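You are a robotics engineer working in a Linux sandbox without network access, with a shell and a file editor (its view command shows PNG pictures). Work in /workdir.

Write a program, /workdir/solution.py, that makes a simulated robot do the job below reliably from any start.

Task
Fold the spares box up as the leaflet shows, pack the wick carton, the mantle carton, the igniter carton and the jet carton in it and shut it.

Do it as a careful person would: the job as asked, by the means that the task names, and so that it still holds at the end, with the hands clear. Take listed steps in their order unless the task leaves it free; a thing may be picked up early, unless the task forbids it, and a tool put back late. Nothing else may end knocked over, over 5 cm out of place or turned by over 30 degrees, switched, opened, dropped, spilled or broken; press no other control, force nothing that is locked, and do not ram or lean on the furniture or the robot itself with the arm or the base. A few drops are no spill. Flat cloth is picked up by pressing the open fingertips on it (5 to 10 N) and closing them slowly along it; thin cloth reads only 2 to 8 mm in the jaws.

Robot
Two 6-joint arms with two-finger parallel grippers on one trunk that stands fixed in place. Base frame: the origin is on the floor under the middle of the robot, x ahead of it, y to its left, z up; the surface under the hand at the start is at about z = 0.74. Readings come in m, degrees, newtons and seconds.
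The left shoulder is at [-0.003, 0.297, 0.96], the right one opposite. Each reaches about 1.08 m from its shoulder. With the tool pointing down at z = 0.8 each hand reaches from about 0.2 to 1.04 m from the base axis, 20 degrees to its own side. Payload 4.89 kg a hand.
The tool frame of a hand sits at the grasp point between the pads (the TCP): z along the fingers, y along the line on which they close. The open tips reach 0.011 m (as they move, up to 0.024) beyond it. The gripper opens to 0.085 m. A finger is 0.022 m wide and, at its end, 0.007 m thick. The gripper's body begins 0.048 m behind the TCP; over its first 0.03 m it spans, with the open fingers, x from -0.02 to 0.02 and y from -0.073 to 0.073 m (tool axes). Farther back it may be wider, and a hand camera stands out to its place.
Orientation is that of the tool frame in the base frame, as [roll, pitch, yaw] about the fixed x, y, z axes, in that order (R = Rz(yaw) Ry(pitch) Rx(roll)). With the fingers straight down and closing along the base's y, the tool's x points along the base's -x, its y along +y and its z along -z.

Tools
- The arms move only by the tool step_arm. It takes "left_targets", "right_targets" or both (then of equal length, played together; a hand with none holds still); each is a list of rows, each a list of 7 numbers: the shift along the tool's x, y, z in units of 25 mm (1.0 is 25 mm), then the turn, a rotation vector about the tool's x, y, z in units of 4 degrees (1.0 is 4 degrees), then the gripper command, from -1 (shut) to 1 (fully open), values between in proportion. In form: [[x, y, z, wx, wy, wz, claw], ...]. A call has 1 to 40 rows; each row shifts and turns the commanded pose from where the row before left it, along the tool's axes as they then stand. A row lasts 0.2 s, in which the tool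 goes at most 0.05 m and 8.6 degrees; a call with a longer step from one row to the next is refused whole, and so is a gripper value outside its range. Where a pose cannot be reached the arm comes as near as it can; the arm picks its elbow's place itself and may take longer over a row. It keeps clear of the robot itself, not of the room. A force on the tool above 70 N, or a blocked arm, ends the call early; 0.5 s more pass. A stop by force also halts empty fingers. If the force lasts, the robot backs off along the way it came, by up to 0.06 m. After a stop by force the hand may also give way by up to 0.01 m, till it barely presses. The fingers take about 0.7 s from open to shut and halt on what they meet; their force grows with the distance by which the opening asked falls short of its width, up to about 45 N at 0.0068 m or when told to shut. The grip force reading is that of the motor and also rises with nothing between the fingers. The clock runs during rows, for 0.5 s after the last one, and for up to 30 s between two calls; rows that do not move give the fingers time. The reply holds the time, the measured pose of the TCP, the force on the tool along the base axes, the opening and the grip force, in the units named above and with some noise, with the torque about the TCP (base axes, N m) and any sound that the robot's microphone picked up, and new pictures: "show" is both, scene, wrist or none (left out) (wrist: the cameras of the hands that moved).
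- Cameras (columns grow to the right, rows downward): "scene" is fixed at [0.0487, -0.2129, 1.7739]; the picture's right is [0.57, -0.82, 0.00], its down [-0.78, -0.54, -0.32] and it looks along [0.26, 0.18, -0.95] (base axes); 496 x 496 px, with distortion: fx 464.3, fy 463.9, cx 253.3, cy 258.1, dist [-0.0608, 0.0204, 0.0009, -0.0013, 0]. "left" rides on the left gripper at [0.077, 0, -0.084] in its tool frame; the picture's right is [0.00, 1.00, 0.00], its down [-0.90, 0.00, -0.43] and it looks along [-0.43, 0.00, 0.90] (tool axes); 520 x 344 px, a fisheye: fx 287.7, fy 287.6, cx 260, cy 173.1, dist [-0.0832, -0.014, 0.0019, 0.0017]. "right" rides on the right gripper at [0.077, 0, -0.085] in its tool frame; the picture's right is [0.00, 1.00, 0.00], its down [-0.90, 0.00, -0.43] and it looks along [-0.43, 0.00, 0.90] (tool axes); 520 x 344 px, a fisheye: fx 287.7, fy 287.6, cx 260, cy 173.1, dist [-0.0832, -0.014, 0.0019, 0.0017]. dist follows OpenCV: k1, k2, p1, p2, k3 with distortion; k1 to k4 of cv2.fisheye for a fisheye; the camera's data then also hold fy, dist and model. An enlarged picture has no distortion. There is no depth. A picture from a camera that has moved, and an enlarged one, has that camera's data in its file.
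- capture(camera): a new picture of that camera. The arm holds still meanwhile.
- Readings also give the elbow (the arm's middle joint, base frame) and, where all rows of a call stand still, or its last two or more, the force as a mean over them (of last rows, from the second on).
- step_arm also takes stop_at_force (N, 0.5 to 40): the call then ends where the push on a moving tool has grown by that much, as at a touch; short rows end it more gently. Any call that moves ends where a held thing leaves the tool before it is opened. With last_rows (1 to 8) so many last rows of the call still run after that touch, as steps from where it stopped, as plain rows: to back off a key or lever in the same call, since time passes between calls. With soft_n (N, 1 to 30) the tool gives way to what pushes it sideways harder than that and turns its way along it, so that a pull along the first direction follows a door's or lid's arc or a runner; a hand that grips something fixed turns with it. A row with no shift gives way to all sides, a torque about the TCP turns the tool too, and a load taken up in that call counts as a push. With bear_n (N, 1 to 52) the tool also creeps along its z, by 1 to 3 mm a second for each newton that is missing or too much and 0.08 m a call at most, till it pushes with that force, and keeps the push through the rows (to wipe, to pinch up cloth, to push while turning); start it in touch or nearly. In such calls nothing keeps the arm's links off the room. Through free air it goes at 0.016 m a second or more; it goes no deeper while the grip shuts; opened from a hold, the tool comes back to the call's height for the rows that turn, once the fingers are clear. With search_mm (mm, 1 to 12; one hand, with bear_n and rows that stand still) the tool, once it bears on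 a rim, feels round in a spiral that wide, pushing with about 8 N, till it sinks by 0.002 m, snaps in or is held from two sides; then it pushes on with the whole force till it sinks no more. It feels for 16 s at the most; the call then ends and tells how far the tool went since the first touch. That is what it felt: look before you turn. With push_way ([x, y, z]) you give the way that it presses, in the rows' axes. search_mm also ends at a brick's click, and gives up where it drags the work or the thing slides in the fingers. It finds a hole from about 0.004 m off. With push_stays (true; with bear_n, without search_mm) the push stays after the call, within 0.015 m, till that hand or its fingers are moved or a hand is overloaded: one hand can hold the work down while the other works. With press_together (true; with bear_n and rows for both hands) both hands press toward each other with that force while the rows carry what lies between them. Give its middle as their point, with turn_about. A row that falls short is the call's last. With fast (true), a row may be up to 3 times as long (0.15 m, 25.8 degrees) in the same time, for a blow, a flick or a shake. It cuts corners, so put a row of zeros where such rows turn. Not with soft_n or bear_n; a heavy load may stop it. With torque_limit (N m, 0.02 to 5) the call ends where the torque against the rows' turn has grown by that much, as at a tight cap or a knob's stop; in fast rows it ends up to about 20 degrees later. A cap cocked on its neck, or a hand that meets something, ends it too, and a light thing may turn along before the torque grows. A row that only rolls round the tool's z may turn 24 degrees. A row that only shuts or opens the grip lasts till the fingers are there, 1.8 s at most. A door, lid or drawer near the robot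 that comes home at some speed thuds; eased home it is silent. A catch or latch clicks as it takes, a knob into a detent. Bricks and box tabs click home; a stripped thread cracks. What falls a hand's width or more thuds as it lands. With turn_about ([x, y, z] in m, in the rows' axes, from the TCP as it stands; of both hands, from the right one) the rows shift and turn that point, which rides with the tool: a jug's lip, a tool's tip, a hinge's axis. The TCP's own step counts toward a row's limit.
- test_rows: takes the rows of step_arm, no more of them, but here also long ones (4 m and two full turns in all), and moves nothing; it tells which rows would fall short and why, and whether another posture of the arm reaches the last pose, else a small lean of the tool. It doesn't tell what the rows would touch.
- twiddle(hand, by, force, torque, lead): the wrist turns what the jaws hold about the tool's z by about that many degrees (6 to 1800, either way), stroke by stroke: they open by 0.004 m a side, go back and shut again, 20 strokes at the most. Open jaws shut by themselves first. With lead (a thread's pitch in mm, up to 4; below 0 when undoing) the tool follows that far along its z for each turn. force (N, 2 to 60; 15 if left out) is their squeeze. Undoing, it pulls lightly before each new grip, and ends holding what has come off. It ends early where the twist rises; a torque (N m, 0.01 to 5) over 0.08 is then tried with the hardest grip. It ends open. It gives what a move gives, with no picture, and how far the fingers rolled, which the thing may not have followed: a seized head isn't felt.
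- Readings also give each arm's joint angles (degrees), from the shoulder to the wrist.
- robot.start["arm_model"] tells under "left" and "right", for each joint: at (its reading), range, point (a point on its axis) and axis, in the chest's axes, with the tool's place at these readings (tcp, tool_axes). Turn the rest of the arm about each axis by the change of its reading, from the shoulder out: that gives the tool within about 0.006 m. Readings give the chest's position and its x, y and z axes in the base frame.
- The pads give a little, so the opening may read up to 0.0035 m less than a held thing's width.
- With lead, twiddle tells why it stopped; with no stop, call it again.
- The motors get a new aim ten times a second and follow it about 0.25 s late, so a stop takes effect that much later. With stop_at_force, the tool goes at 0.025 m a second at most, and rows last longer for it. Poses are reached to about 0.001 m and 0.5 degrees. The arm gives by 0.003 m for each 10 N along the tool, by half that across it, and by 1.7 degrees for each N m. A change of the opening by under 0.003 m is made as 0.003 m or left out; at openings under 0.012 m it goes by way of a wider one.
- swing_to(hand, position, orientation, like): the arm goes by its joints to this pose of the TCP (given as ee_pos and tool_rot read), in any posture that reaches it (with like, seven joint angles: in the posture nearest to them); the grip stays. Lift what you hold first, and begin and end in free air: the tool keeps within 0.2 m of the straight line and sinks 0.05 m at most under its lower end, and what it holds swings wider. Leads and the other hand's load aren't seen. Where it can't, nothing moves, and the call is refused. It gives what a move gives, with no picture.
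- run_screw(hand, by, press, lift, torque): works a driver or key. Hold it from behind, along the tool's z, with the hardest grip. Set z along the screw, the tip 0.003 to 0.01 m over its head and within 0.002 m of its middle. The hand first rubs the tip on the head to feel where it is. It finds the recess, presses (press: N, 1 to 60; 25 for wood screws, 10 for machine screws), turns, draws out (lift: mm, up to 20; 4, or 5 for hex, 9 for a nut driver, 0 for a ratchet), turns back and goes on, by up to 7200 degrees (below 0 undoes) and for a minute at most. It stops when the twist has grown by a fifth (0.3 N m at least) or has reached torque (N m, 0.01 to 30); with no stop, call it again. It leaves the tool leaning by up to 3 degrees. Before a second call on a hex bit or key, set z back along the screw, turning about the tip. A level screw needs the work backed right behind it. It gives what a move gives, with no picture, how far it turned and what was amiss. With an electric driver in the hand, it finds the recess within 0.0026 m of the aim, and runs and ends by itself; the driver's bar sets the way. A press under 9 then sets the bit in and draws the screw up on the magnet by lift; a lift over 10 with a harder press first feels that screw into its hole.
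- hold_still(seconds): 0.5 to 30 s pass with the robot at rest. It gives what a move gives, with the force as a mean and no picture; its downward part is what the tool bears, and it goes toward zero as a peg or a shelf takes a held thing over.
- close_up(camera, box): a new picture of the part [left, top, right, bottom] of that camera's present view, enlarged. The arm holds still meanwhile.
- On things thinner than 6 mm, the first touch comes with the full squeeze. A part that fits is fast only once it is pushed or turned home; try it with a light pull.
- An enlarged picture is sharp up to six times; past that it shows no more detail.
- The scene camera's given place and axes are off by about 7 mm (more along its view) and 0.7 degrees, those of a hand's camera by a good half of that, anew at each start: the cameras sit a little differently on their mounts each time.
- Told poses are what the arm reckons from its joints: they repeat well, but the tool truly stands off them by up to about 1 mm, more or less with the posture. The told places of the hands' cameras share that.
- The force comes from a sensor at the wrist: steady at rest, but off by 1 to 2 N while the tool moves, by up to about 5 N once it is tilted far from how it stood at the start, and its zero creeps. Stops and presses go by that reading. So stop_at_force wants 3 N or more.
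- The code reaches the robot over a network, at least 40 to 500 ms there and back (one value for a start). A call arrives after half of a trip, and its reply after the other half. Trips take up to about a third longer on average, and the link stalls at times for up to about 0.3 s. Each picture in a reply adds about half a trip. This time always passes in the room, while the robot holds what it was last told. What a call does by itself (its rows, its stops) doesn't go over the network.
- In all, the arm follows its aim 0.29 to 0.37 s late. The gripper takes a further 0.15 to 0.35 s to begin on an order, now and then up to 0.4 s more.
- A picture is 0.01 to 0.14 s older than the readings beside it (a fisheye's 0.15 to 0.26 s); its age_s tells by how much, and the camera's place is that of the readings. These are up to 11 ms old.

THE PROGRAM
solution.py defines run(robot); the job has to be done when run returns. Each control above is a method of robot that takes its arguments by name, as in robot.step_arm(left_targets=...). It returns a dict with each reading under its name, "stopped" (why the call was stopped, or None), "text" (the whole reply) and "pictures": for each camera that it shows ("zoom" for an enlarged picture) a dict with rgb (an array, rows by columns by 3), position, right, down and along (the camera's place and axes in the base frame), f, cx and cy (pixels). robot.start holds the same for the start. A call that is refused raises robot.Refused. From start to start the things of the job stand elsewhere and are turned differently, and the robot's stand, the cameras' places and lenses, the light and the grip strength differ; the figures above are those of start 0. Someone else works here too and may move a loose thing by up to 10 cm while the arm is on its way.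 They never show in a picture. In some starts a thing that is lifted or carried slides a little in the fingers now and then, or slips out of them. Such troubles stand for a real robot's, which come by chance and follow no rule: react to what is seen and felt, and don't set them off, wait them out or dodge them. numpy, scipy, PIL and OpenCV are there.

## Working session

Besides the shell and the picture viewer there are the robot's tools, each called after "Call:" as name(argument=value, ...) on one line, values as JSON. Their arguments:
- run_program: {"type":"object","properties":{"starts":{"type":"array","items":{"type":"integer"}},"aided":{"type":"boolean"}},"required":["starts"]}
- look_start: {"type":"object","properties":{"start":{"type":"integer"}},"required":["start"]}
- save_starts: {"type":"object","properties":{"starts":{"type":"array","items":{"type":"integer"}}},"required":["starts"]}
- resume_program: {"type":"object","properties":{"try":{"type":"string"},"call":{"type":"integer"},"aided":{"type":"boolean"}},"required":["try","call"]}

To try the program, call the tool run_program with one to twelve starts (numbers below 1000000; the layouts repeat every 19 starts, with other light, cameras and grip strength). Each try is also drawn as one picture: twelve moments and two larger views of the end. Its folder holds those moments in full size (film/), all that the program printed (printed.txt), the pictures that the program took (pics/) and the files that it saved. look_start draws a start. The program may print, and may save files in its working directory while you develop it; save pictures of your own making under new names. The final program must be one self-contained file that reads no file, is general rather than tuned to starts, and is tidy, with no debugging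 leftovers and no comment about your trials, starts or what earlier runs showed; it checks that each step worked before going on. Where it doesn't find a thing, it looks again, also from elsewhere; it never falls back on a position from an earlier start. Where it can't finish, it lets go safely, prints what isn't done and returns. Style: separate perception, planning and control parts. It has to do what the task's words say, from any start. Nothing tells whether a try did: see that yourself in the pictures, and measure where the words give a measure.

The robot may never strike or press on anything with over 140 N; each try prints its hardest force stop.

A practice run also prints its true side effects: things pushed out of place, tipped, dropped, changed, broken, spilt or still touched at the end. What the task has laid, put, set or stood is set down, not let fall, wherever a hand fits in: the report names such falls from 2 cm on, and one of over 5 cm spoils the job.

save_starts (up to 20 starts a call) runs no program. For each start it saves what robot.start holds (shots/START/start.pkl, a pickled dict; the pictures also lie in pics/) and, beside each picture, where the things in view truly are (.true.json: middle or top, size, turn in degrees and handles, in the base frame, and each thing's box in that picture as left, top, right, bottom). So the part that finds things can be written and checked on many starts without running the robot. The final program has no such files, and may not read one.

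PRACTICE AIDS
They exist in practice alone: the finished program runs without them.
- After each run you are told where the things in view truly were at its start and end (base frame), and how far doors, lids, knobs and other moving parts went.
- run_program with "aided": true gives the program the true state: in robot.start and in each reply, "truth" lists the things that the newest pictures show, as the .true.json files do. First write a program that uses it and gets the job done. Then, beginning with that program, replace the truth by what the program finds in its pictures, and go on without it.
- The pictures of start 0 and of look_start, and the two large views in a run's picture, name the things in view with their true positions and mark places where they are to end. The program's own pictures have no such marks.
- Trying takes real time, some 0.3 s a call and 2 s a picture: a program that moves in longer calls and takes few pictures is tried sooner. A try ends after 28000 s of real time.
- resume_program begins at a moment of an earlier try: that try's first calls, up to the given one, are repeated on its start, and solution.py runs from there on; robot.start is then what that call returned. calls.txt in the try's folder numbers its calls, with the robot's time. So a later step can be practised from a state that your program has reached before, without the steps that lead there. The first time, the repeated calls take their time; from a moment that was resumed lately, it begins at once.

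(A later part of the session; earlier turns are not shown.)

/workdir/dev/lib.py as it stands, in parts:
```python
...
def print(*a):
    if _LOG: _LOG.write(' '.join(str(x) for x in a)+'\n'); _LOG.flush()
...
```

```bash
cd /workdir; cat dev/lib.py
```

```text
import numpy as np, cv2, json, os, pickle
from scipy.spatial.transform import Rotation as Rot
np.set_printoptions(precision=4, suppress=True, linewidth=180)
DOWN=np.diag([-1.,1,-1])
def rot(ax,deg):
    v={'x':[1,0,0],'y':[0,1,0],'z':[0,0,1]}[ax] if isinstance(ax,str) else ax
    v=np.array(v,float); return Rot.from_rotvec(v/np.linalg.norm(v)*np.radians(deg)).as_matrix()
def fm(v): return '('+','.join(f'{x:.1f}' for x in v)+')'
def V(*a): return np.array(a,float)
_LOG=open('log.txt','a') if os.path.exists('.link') else None
def print(*a):
    if _LOG: _LOG.write(' '.join(str(x) for x in a)+'\n'); _LOG.flush()
SH={'right side':'RS','left side':'LS','right front ear':'RF','left front ear':'LF','right back ear':'RB','left back ear':'LB','front wall':'FW','wall top':'WT','inner wall':'IW','back wall':'BW','lid':'LID','lid flap':'FL','left lid wing':'LW','right lid wing':'RW'}
import kin
class Ctl:
    def __init__(s,robot):
        s.r=robot; s.last=robot.start; s.cmd={}; s.grip={}; s.truth={}; s.n=0
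        s.absorb(robot.start)
        if 'left_ee_pos' not in robot.start: s.absorb(robot.hold_still(seconds=0.5))
        for h in('left','right'):
            s.sync(h); g=s.last[h+'_finger_gap']; s.grip[h]=float(np.clip(g/0.085*2-1,-1,1)) if g>0.003 else -1.
    def absorb(s,r):
        if r is not s.r.start: s.n+=1
        if 'left_ee_pos' in r: s.last=r
        for t in r.get('truth',[]) or []: s.truth[t['name'].replace('spares box ','')]=t
        s.fresh=[t['name'].replace('spares box ','') for t in r.get('truth',[]) or []]
        return r
    def meas(s,h):
        return np.array(s.last[h+'_ee_pos']),Rot.from_euler('xyz',s.last[h+'_tool_rot'],degrees=True).as_matrix()
    def sync(s,h): s.cmd[h]=s.meas(h)
    def F(s,h): return np.array(s.last[h+'_contact_force'])
    def go(s,left=None,right=None,step=0.03,turn=7,tag='',still=0,**kw):
        "left/right: lists of (pos,R,grip)"
        W={h:w for h,w in(('left',left),('right',right)) if w is not None}
        W={h:([w] if isinstance(w,tuple) else w) for h,w in W.items()}
        n=len(next(iter(W.values()))); rows={h:[] for h in W}; cur={h:s.cmd[h] for h in W}; grip=dict(s.grip); cl=1; owner=[]
        for i in range(n):
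            k=1; tg={}
            for h in W:
                p,R,g=W[h][i]; p0,R0=cur[h]
                p=p0 if p is None else np.array(p); R=R0 if R is None else R; g=grip[h] if g is None else g
                rv=Rot.from_matrix(R0.T@R).as_rotvec(); tg[h]=(p0,R0,p,rv,g)
                k=max(k,int(np.ceil(np.linalg.norm(p-p0)/step-1e-6)),int(np.ceil(np.degrees(np.linalg.norm(rv))/turn-1e-6)))
            for j in range(1,k+1):
                now=dict(cur)
                for h,(p0,R0,p,rv,g) in tg.items(): now[h]=(p0+(p-p0)*j/k,R0@Rot.from_rotvec(rv*j/k).as_matrix())
                b={h:kin.balls(h,*now.get(h,s.cmd[h]),((tg[h][4] if h in tg else s.grip[h])+1)*0.0425) for h in('left','right')}
                if None in b.values(): raise RuntimeError('out of reach '+tag)
                cl=min(cl,kin.dist(kin.allb(b['left']),kin.allb(b['right'])),*[kin.self_clear(b[h]) for h in W])
            owner+=[i]*k
            if cl<0: raise RuntimeError(f'collision {tag} {i} {cl}')
            for h,(p0,R0,p,rv,g) in tg.items():
                for j in range(k):
                    Rj=R0@Rot.from_rotvec(rv*j/k).as_matrix()
                    rows[h].append([*(Rj.T@(p-p0)/k/0.025),*(np.degrees(rv)/k/4),g])
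                cur[h]=(p,R0@Rot.from_rotvec(rv).as_matrix()); grip[h]=g
        for h in W: rows[h]+=[[0]*6+[grip[h]]]*still
        N=len(rows[h]); show=kw.pop('show',None)
        for a in range(0,N,40):
            k=dict(kw)
            if show and a+40>=N: k['show']=show
            r=s.absorb(s.r.step_arm(**{h+'_targets':[[float(x) for x in q] for q in rows[h][a:a+40]] for h in W},**k))
            if r['stopped']: break
        s.grip=grip
        for h in W:
            if r['stopped'] or 'bear_n' in kw or 'soft_n' in kw: s.sync(h)
            else: s.cmd[h]=cur[h]
        out=f"[{tag}] #{s.n} "+(f"cl={cl*1000:.0f} " if cl<0.02 else "")
        for h in W:
            p,R=s.meas(h); out+=f"{h[0]}: e={fm((p-cur[h][0])*1000)} a={np.degrees(Rot.from_matrix(R.T@cur[h][1]).magnitude()):.1f} F={fm(s.F(h))} g={r[h+'_finger_gap']*1000:.0f} "
        for h in('left','right'):
            if h not in W and np.linalg.norm(s.F(h))>6: out+=f"| {h[0]}F={fm(s.F(h))} "
        extra=[l for l in r['text'].split('\n') if not l.startswith(('left','right','clock','chest','stopped'))]
        print(out,(r['stopped'] or '')[:75],extra or '')
        if r['stopped'] and 'held thing left' in r['stopped']:
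            import re; m=re.search(r'row (\d+)',r['stopped']); i=owner[min(a+int(m.group(1))-1,len(owner)-1)] if m else n-1
            return s.go(**{h:W[h][i:] for h in W},step=step,turn=turn,tag=tag+'+',still=still,**kw)
        if r['stopped'] and 'stop_at_force' not in kw: raise RuntimeError(r['stopped'])
        return r
    def angles(s):
        print('    ',' '.join(f"{v}={s.truth[k]['now']:.0f}" for k,v in SH.items() if k in s.fresh and abs(s.truth[k]['now'])>=0.5), [ (t['centre'],t['yaw'],t['tilt']) for k,t in s.truth.items() if k=='spares box' and k in s.fresh])
    def project(s,cam,P):
        d=np.array(P)-cam['position']; x,y,z=d@cam['right'],d@cam['down'],d@cam['along']
        return np.array([cam['cx']+cam['f']*x/z,cam['cy']+cam['f']*y/z])
    def zoom(s,P,half=60):
        if not hasattr(s,'scene'):
            s.scene=s.r.start.get('pictures',{}).get('scene') or s.absorb(s.r.capture(camera='scene'))['pictures']['scene']
        u=np.clip(s.project(s.scene,P),half,495-half)
        r=s.absorb(s.r.close_up(camera='scene',box=[int(u[0]-half),int(u[1]-half),int(u[0]+half),int(u[1]+half)])); s.angles(); return r
class Box:
    def __init__(s,x,y,yaw): s.o=V(x,y,0.74); s.R=rot('z',yaw)
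    def p(s,x,y,z): return s.o+s.R@V(x,y,z)
    def pose(s,tip,R,g=-1,off=(0,0,0.0228)):
        R=s.R@R; return (s.p(*tip)-R@V(*off),R,g)
def aim(az,lean_az=0,lean=0):
    a=np.radians(lean_az)
    return rot((-np.sin(a),np.cos(a),0),lean)@rot('z',az-180)@DOWN
def grip(gap): return float(np.clip(gap/0.085*2-1,-1,1))
def tipz(gap): return float(np.interp(gap,[0,0.015,0.03,0.045,0.06,0.085],[0.0228,0.0229,0.0222,0.0205,0.0175,0.0102]))
PIV={'right side':(0.0915,0),'left side':(-0.0915,0),'front wall':(0,-0.0967),'back wall':(0,0.0965)}
def truebox(c,B=None):
    if B is not None: c.zoom(B.p(0,0.03,0.03),75)
    T=c.truth; A=[];Q=[]
    for k in c.fresh:
        if k in PIV: A.append(PIV[k]);Q.append(T[k]['pivot'][:2])
        if k=='spares box': A.append((0,0));Q.append(T[k]['centre'][:2])
    A=np.array(A,float);Q=np.array(Q); a=A-A.mean(0);q=Q-Q.mean(0)
    yaw=np.degrees(np.arctan2((a[:,0]*q[:,1]-a[:,1]*q[:,0]).sum(),(a*q).sum())) if len(A)>2 else T['spares box']['yaw']
    o=Q.mean(0)-rot('z',yaw)[:2,:2]@A.mean(0)
    print('   box',o,round(yaw,2),len(A)); return Box(o[0],o[1],yaw)
def azimuth(R,h,p):
    a=kin.arm(h,p,R)['q1']*(-1 if h=='left' else 1); return (np.degrees(np.arctan2(R[1,0],R[0,0]))-a)%360+a
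def travel(c,**kw):
    "free move of one or both hands, rolling by way of azimuth 180"
    W={}
    for h in('left','right'):
        if h in kw:
            p,R,g=kw.pop(h); p0,R0=c.cmd[h]
            a0,a1=azimuth(R0,h,p0),azimuth(R,h,p); L0=R0@aim(a0).T; L1=R@aim(a1).T; W[h]=[]
            for t in (1/3,2/3,1):
                Lt=Rot.from_rotvec(t*Rot.from_matrix(L1@L0.T).as_rotvec()).as_matrix()@L0
                W[h].append((p0+(p-p0)*t,Lt@aim(a0+(a1-a0)*t),g))
    kw['still']=2; r=c.go(**W,**kw)
    for h in W: c.sync(h)
    return r
def rise(c,h,z):
    p=c.cmd[h][0].copy(); p[2]=max(p[2],z); c.go(**{h:(p,None,None)},tag='rise')
def park(c,B,h):
    s=1 if h=='left' else -1
    rise(c,h,0.90); travel(c,**{h:B.pose((0,s*0.2,0.2),aim(180))},tag='park')
def hold(c,B,h,xy,N=30,lean=45):
    R=aim(270,90,lean) if h=='left' else aim(90,270,lean)
    off=(-0.011,0,0.0228)
    travel(c,**{h:B.pose((*xy,0.12),R,-1,off)},tag='hold above')
    c.go(**{h:B.pose((*xy,0.008),R,-1,off)},still=3,tag='hold low'); F0=c.F(h); d=0.003
    for i in range(4):
        c.go(**{h:B.pose((*xy,0.003-d),R,-1,off)},still=3,step=0.003,tag='hold'); f=(c.F(h)-F0)[2]
        if f>N-3: break
        d=min(d*N/max(f,1),d+0.008)
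    f=c.F(h)-F0; c.go(**{h:(c.cmd[h][0]+V(f[0]/2.6,f[1]/3,0)*0.001,None,None)},still=2,tag='relax')
def flat_lift(c,B,h,hinge,u,L,az,upto=48,N=12.5,hA=0.006,gap=0.04,sB=1,dbg=False):
    "hinge: (x,y), u: outward unit (x,y); finger B is on the tool's sB*y side"
    R0=aim(az); u=V(*u,0); hinge=V(*hinge,0); sx=-np.sign(R0[:,0]@u); w=gap/2+0.0057; g=grip(gap); tB=R0[:,1]*sB
    def P(f,a,z,lead,up):
        "f=+1: finger B, -1: A; lead>0: B is ahead by that much; up: A is higher by that much"
        R=rot(np.cross([0,0,1.],tB),np.degrees(np.arcsin(up/2/w)))@rot(np.cross(u,tB),np.degrees(lead/2/w))@R0
        return B.pose(hinge+u*a+tB*w*f+V(0,0,z),R,g,(0.011*sx,f*sB*w,tipz(gap)))
    ld=0.004; z0=-0.001
    travel(c,**{h:P(-1,L+0.008,0.09,-ld,0)},tag='above')
    c.go(**{h:[P(-1,L+0.008,0.01,-ld,0),P(-1,L+0.006,0.002,-ld,0)]},still=3,tag='low'); F0=c.F(h); a=L-0.005
    c.go(**{h:P(-1,L+0.003,z0,-ld,0)},still=2,step=0.003,tag='down'); z0+=((c.F(h)-F0)[2]-1.5)/2*0.001
    for i in range(6):
        c.go(**{h:P(-1,a,z0,-ld,0)},still=2,step=0.004,tag=f'in{(a-L)*1000:.1f}'); f=(c.F(h)-F0)@(B.R@u-V(0,0,0.4))
        if f>N-1.5: break
        a-=np.clip((N-f)/2.4*0.001,0.0005,0.003)
    d=L-a; reach=lambda z:np.sqrt(L*L-z*z)-d
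    c.go(**{h:[P(-1,reach(z),z+z0,-ld,z) for z in np.linspace(0,hA+0.001,7)[1:]]},still=2,tag='A up')
    if dbg: c.zoom(B.p(0,0.03,0.03),75)
    up=hA+0.001
    c.go(**{h:[P(-1,reach(up),up+z0,l,up) for l in(-ld/2,0)]+[P(1,reach(up)-0.001,z0,l,up) for l in(ld/2,ld)]},still=2,tag='swap')
    if dbg: c.zoom(B.p(0,0.03,0.03),75)
    arc=np.arange(hA+0.0015,L*np.radians(upto),0.0015)/L
    W=[P(1,L*np.cos(t)-d-0.001,L*np.sin(t)-hA+z0,ld,up) for t in arc]
    if dbg:
        for i in range(0,len(W),2): c.go(**{h:W[i:i+2]},still=2,tag='arc'); c.zoom(B.p(0,0.03,0.03),75)
    else: c.go(**{h:W},tag='arc',still=2)
    if (c.F(h)-F0)@(B.R@u)<1.5: raise RuntimeError('slipped')
    return R0,g,(0.011*sx,0,tipz(gap))
def side(c,B,h,s,y=0.0,peak=138,**kw):
    R,g,off=flat_lift(c,B,h,(s*0.0915,y),(s,0),0.041,180,**kw)
    def P(th,r=0.03):
        t=np.radians(th); return B.pose((s*(0.0915+r*np.cos(t)+0.0015*np.sin(t)),y,0.0015+r*np.sin(t)-0.0015*np.cos(t)),R,g,off)
    c.go(**{h:[P(a) for a in np.linspace(80,peak,8)]},tag='over',still=3,step=0.006)
    c.r.hold_still(seconds=6); c.n+=1; c.zoom(B.p(0,0.03,0.03),75)
    c.go(**{h:[P(a) for a in np.linspace(peak,65,6)]+[P(65,0.07)]},tag='back')
def ear(c,B,h,sx,sy,peak=160,start=-40):
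    R=aim(180); z=0.015
    def P(ph,z=z,r=0.032):
        t=np.radians(ph); d=V(-sx*np.sin(t),sy*np.cos(t),0); n=V(sx*np.cos(t),sy*np.sin(t),0)
        sup=max(0.011*abs(n[0])+0.0057*abs(n[1]),0.0075*abs(n[0])+0.013*abs(n[1]))
        return B.pose(V(sx*0.094,sy*0.0932,z)+r*d+(0.0015+sup)*n,R)
    travel(c,**{h:P(start,0.09)},tag='ear above'); c.go(**{h:P(start)},step=0.02)
    c.go(**{h:[P(a) for a in np.linspace(start+10,peak,18)]},tag='ear over',still=3)
    c.r.hold_still(seconds=4); c.n+=1; c.zoom(B.p(0,0.03,0.03),75)
    c.go(**{h:[P(a) for a in np.linspace(peak,70,6)]+[P(70,0.09)]},tag='back')

def front(c,B,h='right'):
    Z=lambda:c.zoom(B.p(0,-0.05,0.03),60)
    R,g,off=flat_lift(c,B,h,(0,-0.0967),(0,-1),0.0868,270,upto=50,N=9,hA=0.014,gap=0.03)
    L=0.0868; Y=-0.0967; H=0.0421
    c.go(**{h:[B.pose((0,Y-0.0015-L*np.cos(t),L*np.sin(t)-0.014),R,g,off) for t in np.radians([62,72,82,90])]},tag='up',still=2,step=0.005); Z()
    def P(th,r=0.031):
        t=np.radians(th); return B.pose((0,Y+r*np.sin(t)-0.0015*np.cos(t),H+r*np.cos(t)+0.0015*np.sin(t)),R,g,off)
    for a in(20,40,60,88):
        c.go(**{h:[P(a-10),P(a)]},tag=f'top{a}',still=2,step=0.004); Z()
    o1=(0,0.015,tipz(0.03)); R1=aim(180)
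    c.go(**{h:B.pose((0,-0.069,0.043),aim(180,90,4),g,o1)},tag='roll',still=2); Z()
    for z in(0.036,0.028,0.02,0.011):
        c.go(**{h:B.pose((0,-0.069,z),R1,g,o1)},tag=f'down{z}',still=2,step=0.004); Z()
    for gap in(0.024,0.018,0.013,0.0):
        c.go(**{h:B.pose((0,-0.0987+max(gap,0.0105)/2,0.011),R1,grip(gap))},tag=f'gap{gap}',still=5,step=0.002); Z()
    c.go(**{h:(None,None,grip(0.03))},still=4); Z()
    rise(c,h,0.88); Z()
def panel(c,B,h,hinge,u,L,az,peak=138,wait=6,**kw):
    R,g,off=flat_lift(c,B,h,hinge,u,L,az,**kw); u=V(*u,0); o=V(*hinge,0.0015)
    def P(th,r=L-0.009):
        t=np.radians(th); return B.pose(o+u*(r*np.cos(t)+0.0015*np.sin(t))+V(0,0,r*np.sin(t)-0.0015*np.cos(t)),R,g,off)
    c.go(**{h:[P(a) for a in np.linspace(80,peak,8)]},tag='over',still=3,step=0.006)
    c.r.hold_still(seconds=wait); c.n+=1; c.zoom(B.p(*o),75)
    c.go(**{h:[P(a) for a in np.linspace(peak,55,6)]+[P(55,0.07)]},tag='back'); c.zoom(B.p(*o),75)
HB=V(0,0.0965,0.0015)
def weigh(c,h):
    c.absorb(c.r.hold_still(seconds=2)); return c.F(h)
def relocate(c,B,B2,h='right',s=-1):
    R=aim(90); P=lambda b,z,g:b.pose((s*0.0915,0,z),R,g)
    travel(c,**{h:P(B,0.1,grip(0.03))}); c.go(**{h:P(B,0.01,grip(0.03))},still=2,step=0.02)
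    c.go(**{h:(None,None,-1)},still=5,tag='pinch'); c.go(**{h:P(B2,0.0105,-1)},still=3,step=0.01,turn=3,tag='slide')
    c.go(**{h:(None,None,grip(0.03))},still=4); rise(c,h,0.88)
def swing(c,B,wait=6):
    R=aim(270); g=grip(0.04); off=(-0.011,0,tipz(0.04))
    def S(a,d): return B.pose(HB+rot('x',-a)@V(0,-0.1947+d,0.012),R,g,off)
    travel(c,right=B.pose((0,-0.115,0.1),R,g,off)); c.go(right=S(0,-0.01),still=2); c.go(right=S(0,0.003),step=0.004,still=2,tag='touch')
    c.go(right=[S(x,0.003) for x in np.linspace(2,91,30)],step=0.008,still=2,tag='swing')
    c.r.hold_still(seconds=wait); c.n+=1
    c.go(right=[S(a,0.003) for a in range(85,30,-5)]+[S(35,-0.03)],step=0.008,still=2,tag='release')
def hold2(c,B,h,xy,R,N=30,above=0.12):
    off=(0,0,0.0228)
    travel(c,**{h:B.pose((*xy,above),R,-1,off)},tag='hold above')
    c.go(**{h:B.pose((*xy,0.012),R,-1,off)},still=3,tag='hold low'); F0=c.F(h); d=0.0
    for i in range(5):
        c.go(**{h:B.pose((*xy,0.003-d),R,-1,off)},still=3,step=0.003,tag='hold'); f=(c.F(h)-F0)[2]
        if f>N-3: break
        d+=min((N-f)/2*0.001,0.008)
    f=c.F(h)-F0; c.go(**{h:(c.cmd[h][0]+V(f[0]/2.6,f[1]/3,0)*0.001,None,None)},still=2,tag='relax')
SIZE={'wick':(0.1,0.026),'mantle':(0.056,0.044),'igniter':(0.058,0.032),'jet':(0.044,0.036)}
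SPOT={'wick':(0.005,0.01),'mantle':(0.033,-0.042),'igniter':(0.0,0.056),'jet':(-0.03,-0.043)}
def pack(c,B,k,h='right'):
    t=c.truth[k+' carton']; w=SIZE[k][1]; yaw=(t['yaw']-90)%180+90; C=Box(*t['centre'][:2],yaw-180); R=aim(180); go=grip(w+0.02); o=(0,0,tipz(w))
    travel(c,**{h:C.pose((0,0,0.1),R,go,o)}); c.go(**{h:C.pose((0,0,0.0135),R,go,o)},still=2,step=0.02); F0=weigh(c,h)
    r=c.go(**{h:(None,None,grip(w-0.002))},still=5,tag='grip'); c.go(**{h:C.pose((0,0,0.1),R,None,o)},still=2)
    print('  ',k,'weight',weigh(c,h)-F0,r[h+'_grip_force'],r[h+'_finger_gap'])
    travel(c,**{h:B.pose((*SPOT[k],0.1),R,None,o)}); c.go(**{h:B.pose((*SPOT[k],0.006),R,None,o)},still=2,step=0.02,tag='put')
    c.go(**{h:(None,None,grip(w+0.007))},still=4); rise(c,h,0.87)
```

```bash
cd /workdir; cat dev/kin.py dev/cam.py dev/chk.py dev/close_k2.py dev/mont.py dev/log.sh; echo ------; cat runs/034_start1/solution.py; echo ------; cat runs/035_start1/solution.py
```

```text
import numpy as np
def _line(a,b,r,n): return [(*(np.array(a)+(np.array(b)-np.array(a))*t),r) for t in np.linspace(0,1,n)]
def hand_balls(gap):
    h=gap/2; tz=np.interp(gap,[0,0.03,0.06,0.085],[0.0228,0.0222,0.0175,0.0102]); k=gap/0.085; out=[]
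    for s in(1,-1):
        out+=_line((0,s*(h+0.006),tz-0.011),(0,s*(h+0.006),tz-0.04),0.012,3)
        out+=_line((0,s*(h+0.024),tz-0.053),(0,s*(0.057+0.012*k),-0.068-0.024*k),0.013,5)
        out+=_line((0,s*(h*0.6+0.01),-0.05),(0,s*0.024,-0.085),0.022,2)
    out+=_line((0,0,-0.11),(0,0,-0.29),0.042,7)
    out+=[(-0.044,0,-0.1,0.022),(-0.044,0,-0.115,0.022),(0.081,0,-0.103,0.024),(0.055,0,-0.12,0.01)]
    return np.array(out)
def arm(side,p,R):
    "joint centres for the TCP pose; None if out of reach"
    s=1 if side=='left' else -1; base=np.array([0.06,s*0.42,0.96]); W=p-0.242*R[:,2]; d=(W-base)[:2]; rho=np.linalg.norm(d)
    if rho<0.14: return None
    a=np.arctan2(d[1],d[0])+s*np.arcsin(0.134/rho); e=np.array([np.cos(a),np.sin(a),0]); n=np.array([-e[1],e[0],0])
    a5=np.cross(R[:,2],n); sin5=np.linalg.norm(a5); a5/=sin5
    w2=W-0.1*a5; w1=w2+s*0.127*n; r,z=(w1-base)@e,(w1-base)[2]; D=np.hypot(r,z)
    c=(D*D-0.425**2-0.392**2)/(2*0.425*0.392)
    if abs(c)>1: return None
    q3=np.arccos(c); up=np.arctan2(z,r)+np.arctan2(0.392*np.sin(q3),0.425+0.392*np.cos(q3))
    el=base+0.425*(np.cos(up)*e+[0,0,np.sin(up)])
    q6=np.degrees(np.arctan2(-R[:,1]@a5,-R[:,0]@a5))
    return dict(base=base,n=s*n,el=el,w1=w1,w2=w2,W=W,a5=a5,q1=-s*np.degrees(a),q2=90-np.degrees(up),q3=np.degrees(q3),sin5=sin5,q6=q6)
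def balls(side,p,R,gap):
    J=arm(side,p,R)
    if J is None: return None
    n=J['n']; b=J['base']; H=hand_balls(gap); H[:,:3]=H[:,:3]@R.T+p
    root=np.array(_line(b-[0,0,0.13],b+[0,0,0.02],0.066,4)+_line(b+0.04*n,b+0.16*n,0.062,3)+_line(b+0.138*n,J['el']+0.138*n,0.052,10))
    fore=np.array(_line(J['el']+0.15*n,J['el']+0.02*n,0.06,3)+_line(J['el']+0.007*n,J['w1'],0.04,10))
    wrist=np.array(_line(J['w1']+0.02*n,J['w2'],0.042,4)+_line(J['w2']-0.02*J['a5'],J['W'],0.042,4))
    return dict(root=root,fore=fore,wrist=wrist,hand=H,J=J)
def dist(A,B): return (np.linalg.norm(A[:,None,:3]-B[None,:,:3],axis=-1)-A[:,None,3]-B[None,:,3]).min()
def allb(b): return np.vstack([b[k] for k in('root','fore','wrist','hand')])
def self_clear(b):
    A=np.vstack([b['hand'],b['wrist']]); plate=np.linalg.norm(np.maximum(np.c_[A[:,0]-0.15,np.abs(A[:,1])-0.56,A[:,2]-0.7975],0),axis=1)-A[:,3]
    return min(dist(A,b['root']),dist(b['hand'],b['fore']),plate.min())
if __name__=='__main__':
    from scipy.spatial.transform import Rotation as Rot
    for s,p,r in(('left',[0.4381, 0.2412, 0.91],[179.9, -35.3, -84.8]),('right',[0.5087, 0.0133, 1.0135],[-179.8, -0.2, -85.2]),('left',[0.5603, 0.0113, 1.023],[-180.0, 0.0, -179.9])):
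        b=balls(s,np.array(p),Rot.from_euler('xyz',r,degrees=True).as_matrix(),0); print(b['J'],self_clear(b))
import numpy as np,cv2
def project(cam,P):
    P=np.asarray(P,float); d=P-cam['position']; x,y,z=d@cam['right'],d@cam['down'],d@cam['along']
    m=cam.get('model'); k=cam.get('dist')
    if m=='fisheye':
        r=np.hypot(x,y)+1e-12; t=np.arctan2(r,z); t2=t*t; s=t*(1+t2*(k[0]+t2*(k[1]+t2*(k[2]+t2*k[3]))))/r; a,b=x*s,y*s
    else:
        a,b=x/z,y/z
        if m=='radial':
            r2=a*a+b*b; s=1+r2*(k[0]+r2*(k[1]+r2*k[4])); a,b=a*s+2*k[2]*a*b+k[3]*(r2+2*a*a),b*s+k[2]*(r2+2*b*b)+2*k[3]*a*b
    return np.stack([cam['cx']+cam['f']*a,cam['cy']+cam.get('fy',cam['f'])*b],-1)
def rectify(cam,o,u,v,ur,vr,res):
    U,Vv=np.meshgrid(np.arange(ur[0],ur[1],res),np.arange(vr[0],vr[1],res))
    q=project(cam,o+U[...,None]*u+Vv[...,None]*v).astype(np.float32)
    return cv2.remap(cam['rgb'],q[...,0],q[...,1],cv2.INTER_CUBIC)
def grid(im,ur,vr,res,step=0.01):
    im=im.copy()
    for a in np.arange(np.ceil(ur[0]/step)*step,ur[1],step):
        x=int(round((a-ur[0])/res)); im[::4,min(x,im.shape[1]-1)]=(0,255,0); cv2.putText(im,f'{a*1000:.0f}',(x-8,10),0,0.33,(255,0,255),1)
    for a in np.arange(np.ceil(vr[0]/step)*step,vr[1],step):
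        y=int(round((a-vr[0])/res)); im[min(y,im.shape[0]-1),::4]=(0,255,0); cv2.putText(im,f'{a*1000:.0f}',(0,y+3),0,0.33,(255,0,255),1)
    return im
def ray(cam,uv):
    uv=np.asarray(uv,float); a=(uv[...,0]-cam['cx'])/cam['f']; b=(uv[...,1]-cam['cy'])/cam.get('fy',cam['f']); m=cam.get('model'); k=cam.get('dist')
    if m=='fisheye':
        r=np.hypot(a,b)+1e-12; t=r.copy()
        for _ in range(12): t2=t*t; t=r/(1+t2*(k[0]+t2*(k[1]+t2*(k[2]+t2*k[3]))))
        x,y,z=a/r*np.sin(t),b/r*np.sin(t),np.cos(t)
    else:
        x,y,z=a,b,np.ones_like(a)
        if m=='radial':
            for _ in range(8): r2=x*x+y*y; s=1+r2*(k[0]+r2*(k[1]+r2*k[4])); x,y=(a-2*k[2]*x*y-k[3]*(r2+2*x*x))/s,(b-k[2]*(r2+2*y*y)-2*k[3]*x*y)/s
    return x[...,None]*cam['right']+y[...,None]*cam['down']+z[...,None]*cam['along']
def on_plane(cam,uv,z):
    d=ray(cam,uv); return cam['position']+d*((z-cam['position'][2])/d[...,2])[...,None]
import sys; sys.path.insert(0,'/workdir/dev')
import kin,numpy as np
from lib import aim,V,Box,rot
def report(L,R,gl=0.03,gr=0):
    a=kin.balls('left',*L[:2],gl); b=kin.balls('right',*R[:2],gr)
    if a is None or b is None: return 'unreach'
    K=('root','fore','wrist','hand'); o={}
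    for i in K:
        for j in K: o['L'+i+'-R'+j]=kin.dist(a[i],b[j])
    for n,x in(('L',a),('R',b)):
        for i,j in(('hand','root'),('wrist','root'),('hand','fore')): o[n+i+'-'+j]=kin.dist(x[i],x[j])
    return [(k,round(v*1000)) for k,v in sorted(o.items(),key=lambda t:t[1])[:3]],[(round(x['J']['q3']),round(x['J']['q6']),round(x['J']['sin5'],2)) for x in(a,b)]
if __name__=='__main__':
    B=Box(0.4452,0.1597,4.3)
    H=B.pose((0,0.2,0.003),aim(90,270,45),-1,(-0.011,0,0.0228))
    for y in(0.25,0.28):
        for az in(180,360): print(y,az,report(B.pose((-0.139,y,0),aim(az)),H))
import sys; sys.path.insert(0,'/workdir/dev')
from lib import *
def run(robot):
    c=Ctl(robot); B=Box(0.467,0.1078,-3.0)
    Z=lambda:c.zoom(B.p(0,0.02,0.06),70)
    G=0.072; g=grip(G); tz=tipz(G); TAU=30
    def lid(a,r,d): return HB+rot('x',min(a,90))@V(0,0.0406,0)+rot('x',a)@V(0,r,d)
    RK=lambda s:aim(90,90-90*s,TAU)
    def inb(s,P,xo=0.112,tx=-0.011): return B.pose(P+V(s*(xo-G*np.cos(np.radians(TAU))),0,0),RK(s),g,(tx,-s*G/2,tz))
    def outb(s,a,xo,dz=0,dy=0): return B.pose(lid(a,0.158,0.025)+V(s*xo,dy,dz),RK(s),g,(0,s*G/2,tz))
    def flat(a,xo,dz=0,dy=0): return B.pose(lid(a,0.15,0.027)+V(-xo,dy,dz),aim(180,180,6),-1,(-0.011,0,0.0228))
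    RP=aim(180,180,15)
    travel(c,right=B.pose((-0.03,-0.093,0.1),RP,grip(0.03)),left=inb(1,V(0,0.34,0.22))); c.go(right=B.pose((-0.03,-0.093,0.027),RP,grip(0.03)),still=2,step=0.015)
    c.go(right=(None,None,-1),still=5,tag='pinch')
    c.go(left=inb(1,lid(25,0.1842,-0.0015)+V(0,0.02,-0.015)),still=2); Z()
    c.go(left=[inb(1,lid(a,0.1842,-0.0015)+V(0,0,-0.015)) for a in np.linspace(25,90,16)]+[inb(1,lid(a,0.169,-0.0015)) for a in np.linspace(90,124,10)],step=0.01,still=2,tag='push'); Z()
    top=lid(127,0.1827,-0.0015)
    c.go(left=[inb(1,top),outb(1,127,0.112)],step=0.004,still=2,tag='ridge'); Z()
    c.go(right=(None,None,grip(0.02)),still=4); c.go(right=[B.pose((-0.036,-0.093,0.05),RP,None),B.pose((-0.06,-0.16,0.07),RP,None),B.pose((-0.14,-0.16,0.2),RP,None)],still=2); Z()
    travel(c,right=flat(127,0.14,0.04)); c.go(right=flat(127,0.112),still=2,step=0.01); Z()
    for x in(0.1,0.092,0.088,0.085,0.083):
        c.go(left=outb(1,127,x),right=flat(127,x),step=0.003,still=2,tag=f'sq{x}'); Z()
    for a in(137,147):
        k=(a-127)/20*-0.003
        c.go(left=outb(1,a,x,0,k),right=flat(a,x,0,k),step=0.004,still=2,tag=f'a{a}'); Z()
    c.go(left=outb(1,a,0.112,0,k),right=flat(a,0.112,0,k),step=0.004,still=2,tag='rel'); Z()
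    c.go(right=flat(a,0.15,0.05,k),still=2)
    for a in(160,168,174,178,181,183):
        c.go(left=inb(1,lid(a,0.168,-0.0015)),step=0.004,still=2,tag=f'a{a}'); Z()
        if a<179: c.go(left=inb(1,lid(a-8,0.168,-0.0015)),step=0.004,still=10,tag='up'); Z()
        if c.F('left')[2]>13: break
    c.r.hold_still(seconds=3); c.n+=1
    c.go(left=[inb(1,lid(a,0.168,-0.0015)) for a in(175,165,150)],step=0.004,still=2,tag='release'); Z()
    travel(c,left=B.pose((0,0.3,0.25),aim(180)),right=B.pose((0,-0.3,0.25),aim(180))); Z()
    robot.capture(camera='scene')
import sys,cv2,numpy as np,glob
# usage: mont.py run [pattern] [cols] [scale] [last n]
run=sorted(glob.glob('/workdir/runs/'+sys.argv[1]+'*'))[-1]
pat=sys.argv[2] if len(sys.argv)>2 else '*'
cols=int(sys.argv[3]) if len(sys.argv)>3 else 3
sc=float(sys.argv[4]) if len(sys.argv)>4 else 1
fs=sorted(sum([glob.glob(run+'/pics/'+p+'.png') for p in pat.split(',')],[]))
if len(sys.argv)>5:
    a=sys.argv[5].split(':'); fs=fs[slice(*[int(x) if x else None for x in a])]
ims=[cv2.imread(f) for f in fs]
H=max(i.shape[0] for i in ims);W=max(i.shape[1] for i in ims)
out=np.zeros((-(-len(ims)//cols)*H,cols*W,3),np.uint8)
for k,(f,i) in enumerate(zip(fs,ims)):
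    cv2.putText(i,f.split('/')[-1][:-4],(4,18),0,0.6,(0,255,0),2)
    out[k//cols*H:k//cols*H+i.shape[0],k%cols*W:k%cols*W+i.shape[1]]=i
cv2.imwrite('/workdir/v/m.png',cv2.resize(out,None,fx=sc,fy=sc,interpolation=cv2.INTER_AREA if sc<1 else cv2.INTER_CUBIC)); print(run,len(fs))
d=$(ls -d /workdir/runs/* | tail -1); echo $d; cat $d/log.txt | cut -c1-${1:-200}; tail -5 $d/printed.txt
------
import sys; sys.path.insert(0,'/workdir/dev')
from lib import *
def run(robot):
    c=Ctl(robot); B=Box(0.4457,0.1597,3.85)
    Z=lambda:c.zoom(B.p(0,0.05,0.05),80)
    rise(c,'left',0.9); travel(c,left=B.pose((0,0.35,0.2),aim(180))); travel(c,right=B.pose((0,-0.2,0.2),aim(180)))
    c.absorb(robot.capture(camera='scene')); B=truebox(c,B)
    B2=Box(0.47,0.11,-3); relocate(c,B,B2); travel(c,right=B.pose((0,-0.2,0.2),aim(180))); B=truebox(c,B2)
    hold(c,B,'left',(0,0.27),N=25,lean=45); swing(c,B); Z()
    rise(c,'right',1.0); hold2(c,B,'right',(0,0.185),aim(270,270,15),N=35,above=0.24); Z()
    p,R,=c.cmd['left']; c.go(left=(p+V(0,0.05,0.12),None,None)); travel(c,left=B.pose((0,0.35,0.15),aim(180))); Z()
    travel(c,left=B.pose((-0.13,0.3,0.12),aim(180)))
    panel(c,B,'left',(-0.0865,0.235),(-1,0),0.0335,180,peak=100,wait=1,N=14,hA=0.005,gap=0.03)
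    rise(c,'left',0.88); travel(c,left=B.pose((0,0.35,0.15),aim(270))); travel(c,left=B.pose((0.13,0.3,0.12),aim(360)))
    panel(c,B,'left',(0.0865,0.235),(1,0),0.0335,360,peak=100,wait=1,N=14,hA=0.005,gap=0.03)
    rise(c,'left',0.88); travel(c,left=B.pose((0,0.37,0.15),aim(220)))
    panel(c,B,'left',(0,0.3198),(0,1),0.032,90,peak=178,wait=6,N=14,hA=0.005,gap=0.03)
    rise(c,'left',0.88); travel(c,left=B.pose((0,0.37,0.15),aim(180)))
    RL=aim(270,90,30); RR=aim(270,270,0); off=(-0.011,0,0.0228)
    PL=lambda a,d=0:B.pose(HB+rot('x',a)@V(0,0.17,0.0015+d),RL,-1,off)
    PR=lambda a,d=0:B.pose(HB+rot('x',-a)@V(0,-0.12,0.0015+d),RR,-1,(0.011,0,0.0228))
    travel(c,left=PL(0,0.1)); c.go(left=PL(0,0.0),still=2)
    rise(c,'right',1.0); Z(); a0=c.truth['back wall']['now']
    travel(c,right=PR(a0+50)); c.go(right=[PR(a0+20),PR(a0-3)],step=0.01,still=2); Z()
    c.go(left=[PL(a) for a in np.linspace(0,a0,15)],right=[PR(a) for a in np.linspace(a0-3,0,15)],still=2,tag='rock')
    c.go(left=[PL(a) for a in np.linspace(a0,a0+20,6)],still=2)
    c.go(left=(c.cmd['left'][0]+V(0,0.05,0.1),None,None),right=(c.cmd['right'][0]+V(0,0,0.15),None,None),tag='up')
    travel(c,left=B.pose((0,0.4,0.28),aim(180))); travel(c,right=B.pose((0,-0.3,0.2),aim(180))); B=truebox(c,B)
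    c.absorb(robot.capture(camera='right'))
    for k in('igniter','wick','mantle','jet'): pack(c,B,k)
    travel(c,right=B.pose((0,-0.25,0.25),aim(180))); B=truebox(c,B)
------
import sys; sys.path.insert(0,'/workdir/dev')
from lib import *
def run(robot):
    c=Ctl(robot); B=Box(0.4457,0.1597,3.85)
    Z=lambda:c.zoom(B.p(0,0.05,0.05),80)
    B=Box(0.4705,0.1111,-3.6); hold2(c,B,'right',(-0.008,0.18),aim(270,270,15),N=35,above=0.02)
    travel(c,left=B.pose((0,0.37,0.15),aim(180))); travel(c,left=B.pose((0.13,0.33,0.12),aim(180)))
    panel(c,B,'left',(0.0865,0.235),(1,0),0.0335,180,peak=100,wait=1,N=14,hA=0.005,gap=0.03)
    rise(c,'left',0.88); travel(c,left=B.pose((0,0.37,0.15),aim(220)))
    panel(c,B,'left',(0,0.3198),(0,1),0.032,90,peak=178,wait=6,N=14,hA=0.005,gap=0.03)
    rise(c,'left',0.88); travel(c,left=B.pose((0,0.37,0.15),aim(180)))
    RL=aim(270,90,30); RR=aim(270,270,0); off=(-0.011,0,0.0228)
    PL=lambda a,d=0:B.pose(HB+rot('x',a)@V(0,0.17,0.0015+d),RL,-1,off)
    PR=lambda a,d=0:B.pose(HB+rot('x',-a)@V(0,-0.12,0.0015+d),RR,-1,(0.011,0,0.0228))
    travel(c,left=PL(0,0.1)); c.go(left=PL(0,0.0),still=2)
    rise(c,'right',1.0); Z(); a0=c.truth['back wall']['now']
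    travel(c,right=PR(a0+50)); c.go(right=[PR(a0+20),PR(a0-3)],step=0.01,still=2); Z()
    c.go(left=[PL(a) for a in np.linspace(0,a0,15)],right=[PR(a) for a in np.linspace(a0-3,0,15)],still=2,tag='rock')
    c.go(left=[PL(a) for a in np.linspace(a0,a0+20,6)],still=2)
    c.go(left=(c.cmd['left'][0]+V(0,0.05,0.1),None,None),right=(c.cmd['right'][0]+V(0,0,0.15),None,None),tag='up')
    travel(c,left=B.pose((0,0.4,0.28),aim(180))); travel(c,right=B.pose((0,-0.3,0.2),aim(180))); B=truebox(c,B)
    c.absorb(robot.capture(camera='right'))
    for k in('igniter','wick','mantle','jet'): pack(c,B,k)
    travel(c,right=B.pose((0,-0.25,0.25),aim(180))); B=truebox(c,B)
```

```bash
cd /workdir; for n in 021 022 023 024 025; do echo "=== $n"; cat runs/${n}_start1/solution.py; done; ls runs; cat runs/038_start1/solution.py
```

```text
=== 021
import sys; sys.path.insert(0,'/workdir/dev')
from lib import *
def run(robot):
    c=Ctl(robot); B=Box(0.4504,0.1598,5.0)
    front(c,B)
=== 022
import sys; sys.path.insert(0,'/workdir/dev')
from lib import *
def run(robot):
    c=Ctl(robot); B=Box(0.446,0.158,4.6); h='right'
    park(c,B,'right'); hold(c,B,'left',(0,0.05),N=42,lean=45); B=truebox(c,B)
    side(c,B,h,1,y=0.01,peak=168); B=truebox(c,B)
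    rise(c,h,0.86); travel(c,right=B.pose((0,-0.2,0.12),aim(180)))
    side(c,B,h,-1,y=0.01,peak=168); B=truebox(c,B)
    ear(c,B,h,-1,-1,peak=142); B=truebox(c,B)
    travel(c,right=B.pose((0,-0.2,0.12),aim(180)))
    ear(c,B,h,1,-1,peak=142); B=truebox(c,B)
    front(c,B)
=== 023
import sys; sys.path.insert(0,'/workdir/dev')
from lib import *
def run(robot):
    c=Ctl(robot); B=Box(0.4453,0.160,4.8); h='right'
    Z=lambda:c.zoom(B.p(0,-0.05,0.03),45)
    g=grip(0.03); c.grip[h]=g; o1=(0,0.015,tipz(0.03)); R1=aim(180)
    for z in(0.028,0.02,0.011):
        c.go(**{h:B.pose((0,-0.069,z),R1,g,o1)},tag=f'down{z}',still=2,step=0.004); Z()
    for gap in(0.024,0.018,0.013,0.0):
        c.go(**{h:B.pose((0,-0.0987+max(gap,0.0105)/2,0.011),R1,grip(gap))},tag=f'gap{gap}',still=5,step=0.002); Z()
    c.go(**{h:(None,None,grip(0.03))},still=4); Z()
    rise(c,h,0.88); Z()
=== 024
import sys; sys.path.insert(0,'/workdir/dev')
from lib import *
def run(robot):
    c=Ctl(robot); B=Box(0.4453,0.160,4.8); h='right'
    Z=lambda:c.zoom(B.p(0,-0.05,0.03),45)
    g=grip(0.03); c.grip[h]=g; R1=aim(180)
    c.go(left=(c.cmd['left'][0]-V(0,0,0.012),None,None),step=0.004,still=2)
    c.go(right=B.pose((0,-0.0987+0.012,0.009),R1,grip(0.024)),tag='24',still=5,step=0.002); Z()
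    for z,y in((0.011,-0.089),(0.013,-0.091),(0.015,-0.093),(0.017,-0.0935),(0.019,-0.0935)):
        r=c.go(right=B.pose((0,y,z),R1,-1),tag=f'z{z}',still=1,step=0.002); Z(); print(r['right_grip_force'])
    c.go(right=B.pose((0,y,0.013),R1,-1),tag='down',still=2,step=0.002); Z()
    c.go(**{h:(None,None,grip(0.03))},still=4); Z()
    rise(c,h,0.88); Z()
=== 025
import sys; sys.path.insert(0,'/workdir/dev')
from lib import *
def run(robot):
    c=Ctl(robot); B=Box(0.446,0.1597,4.3); h='right'
    Z=lambda:c.zoom(B.p(0,0.03,0.03),75)
    travel(c,right=B.pose((0,-0.092,0.07),aim(180)))
    for z in(0.046,0.042,0.038,0.034,0.03):
        r=c.go(right=B.pose((0,-0.092,z),aim(180)),still=2,step=0.004,tag='press'); Z()
    print(r['text']); print([k for k in r])
    park(c,B,'right'); Z(); park(c,B,'left'); B=truebox(c,B)
    hold(c,B,'right',(0,0.02),N=15,lean=35); B=truebox(c,B)
    ear(c,B,'left',-1,1,peak=142,start=-60); B=truebox(c,B)
    travel(c,left=B.pose((0,0.2,0.12),aim(180)))
    ear(c,B,'left',1,1,peak=142,start=-50); B=truebox(c,B)
    park(c,B,'right'); travel(c,left=B.pose((0,0.35,0.2),aim(180))); B=truebox(c,B)
    hold(c,B,'left',(0,0.26),N=42,lean=45); B=truebox(c,B)
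    for s in(1,-1):
        travel(c,right=B.pose((0,0.05,0.15),aim(180)))
        panel(c,B,h,(s*0.0865,0.215),(s,0),0.0335,180,peak=150,N=14,hA=0.005,gap=0.03); B=truebox(c,B)
        rise(c,h,0.88)
002_start1
003_start1
004_start1
005_start1
006_start1
007_start1
008_start1
009_start1
010_start1
011_start1
012_start1
013_start1
014_start1
015_start1
016_start1
017_start1
018_start1
019_start1
020_start1
021_start1
022_start1
023_start1
024_start1
025_start1
026_start1
027_start1
028_start1
029_start1
030_start1
031_start1
032_start1
033_start1
034_start1
035_start1
036_start1
037_start1
038_start1
import sys; sys.path.insert(0,'/workdir/dev')
from lib import *
from chk import report
def run(robot):
    c=Ctl(robot); print(c.last['text']); print(report(c.meas('left'),c.meas('right'),0.072,0))
    p,R=c.meas('left')
    d=R.T@V(0,0,-0.006)/0.025
    r=robot.test_rows(left_targets=[[*map(float,d),0,0,0,0.7]]*10); print(r['text'])
    r=robot.step_arm(left_targets=[[*map(float,d),0,0,0,0.7]]*7); print(r['text'])
```

View /workdir/start0/pics/000_scene.png

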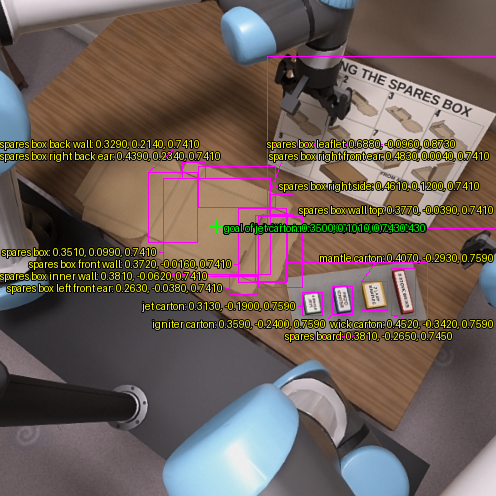

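```bash
cd /workdir; ls shots/0 shots/0/pics 2>/dev/null; python3 -c "
import json,glob
f=glob.glob('shots/1/**/*scene*.true.json',recursive=True)
print(f)
d=json.load(open(f[0]))
for t in (d if isinstance(d,list) else d.get('things',d)): print(t)
" | cut -c1-420; python3 -c "import matplotlib; print(matplotlib.__version__)"; ls v | head -50
```

```text
shots/0:
pics
start.pkl

shots/0/pics:
000_left.json
000_left.png
000_left.true.json
000_right.json
000_right.png
000_right.true.json
000_scene.json
000_scene.png
000_scene.true.json
['shots/1/pics/000_scene.true.json']
{'name': 'spares box', 'centre': [0.446, 0.158, 0.741], 'size': [0.183, 0.193, 0.003], 'yaw': 5.0, 'tilt': 0, 'foot_top_z': [0.74, 0.743], 'box': [158, 255, 254, 347]}
{'name': 'wick carton', 'centre': [0.553, -0.18, 0.759], 'size': [0.1, 0.026, 0.017], 'yaw': -86.0, 'tilt': 0, 'foot_top_z': [0.751, 0.768], 'box': [308, 219, 349, 241]}
{'name': 'spares box inside', 'top': [0.446, 0.16, 0.743], 'size': [0.156, 0.156], 'yaw': 5.0}
{'name': 'mantle carton', 'centre': [0.486, -0.184, 0.759], 'size': [0.056, 0.044, 0.017], 'yaw': -86.0, 'tilt': 0, 'foot_top_z': [0.751, 0.768], 'box': [323, 242, 351, 266]}
{'name': 'igniter carton', 'centre': [0.414, -0.189, 0.759], 'size': [0.058, 0.032, 0.017], 'yaw': -86.0, 'tilt': 0, 'foot_top_z': [0.751, 0.768], 'box': [333, 270, 361, 290]}
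{'name': 'jet carton', 'centre': [0.346, -0.194, 0.759], 'size': [0.044, 0.036, 0.017], 'yaw': -86.0, 'tilt': 0, 'foot_top_z': [0.751, 0.768], 'box': [345, 296, 369, 316]}
{'name': 'spares box right back ear', 'centre': [0.548, 0.283, 0.741], 'handles': [[0.543, 0.299, 0.741]], 'moves': 'turns', 'axis': [1.0, 0.08, 0.0], 'pivot': [0.551, 0.26, 0.741], 'now': 0.0, 'shut_open': [90.0, 0.0], 'box': [138, 262, 159, 280]}
{'name': 'spares box right side', 'centre': [0.558, 0.167, 0.741], 'moves': 'turns', 'axis': [0.08, -1.0, 0.0], 'pivot': [0.538, 0.165, 0.741], 'now': 0.0, 'shut_open': [90.0, 0.0], 'box': [155, 241, 232, 275]}
{'name': 'spares box back wall', 'centre': [0.437, 0.275, 0.741], 'moves': 'turns', 'axis': [1.0, 0.08, 0.0], 'pivot': [0.439, 0.254, 0.741], 'now': -0.0, 'shut_open': [90.0, 0.0], 'box': [142, 276, 175, 352]}
{'name': 'spares box right lid wing', 'centre': [0.53, 0.397, 0.741], 'handles': [[0.539, 0.406, 0.741]], 'moves': 'turns', 'axis': [0.08, -1.0, 0.0], 'pivot': [0.515, 0.393, 0.741], 'now': 0.0, 'shut_open': [90.0, 0.0], 'box': [71, 275, 140, 302]}
{'name': 'spares box right front ear', 'centre': [0.567, 0.049, 0.741], 'handles': [[0.564, 0.029, 0.741]], 'moves': 'turns', 'axis': [-1.0, -0.08, 0.0], 'pivot': [0.566, 0.074, 0.741], 'now': 0.0, 'shut_open': [90.0, 0.0], 'box': [227, 238, 251, 255]}
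{'name': 'spares box lid', 'centre': [0.428, 0.386, 0.741], 'moves': 'turns', 'axis': [1.0, 0.08, 0.0], 'pivot': [0.436, 0.295, 0.741], 'now': 0.0, 'shut_open': [90.0, 0.0], 'box': [68, 282, 158, 373]}
{'name': 'spares box front wall', 'centre': [0.455, 0.041, 0.741], 'moves': 'turns', 'axis': [-1.0, -0.08, 0.0], 'pivot': [0.454, 0.062, 0.741], 'now': -0.0, 'shut_open': [90.0, 0.0], 'box': [233, 250, 271, 324]}
{'name': 'spares box wall top', 'centre': [0.457, 0.018, 0.741], 'moves': 'turns', 'axis': [-1.0, -0.08, 0.0], 'pivot': [0.457, 0.021, 0.741], 'now': 0.0, 'shut_open': [90.0, 0.0], 'box': [249, 251, 273, 317]}
{'name': 'spares box left back ear', 'centre': [0.326, 0.265, 0.741], 'handles': [[0.333, 0.283, 0.741]], 'moves': 'turns', 'axis': [1.0, 0.08, 0.0], 'pivot': [0.327, 0.242, 0.741], 'now': 0.0, 'shut_open': [90.0, 0.0], 'box': [157, 347, 181, 365]}
{'name': 'spares box left side', 'centre': [0.335, 0.149, 0.741], 'moves': 'turns', 'axis': [-0.08, 1.0, 0.0], 'pivot': [0.355, 0.151, 0.741], 'now': 0.0, 'shut_open': [90.0, 0.0], 'box': [177, 323, 258, 363]}
a.png
b.png
m.png
m0.png
m1.png
m2.png
s0.pngTraceback (most recent call last):
  File "<string>", line 1, in <module>
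    import matplotlib; print(matplotlib.__version__)
    ^^^^^^^^^^^^^^^^^
ModuleNotFoundError: No module named 'matplotlib'
```

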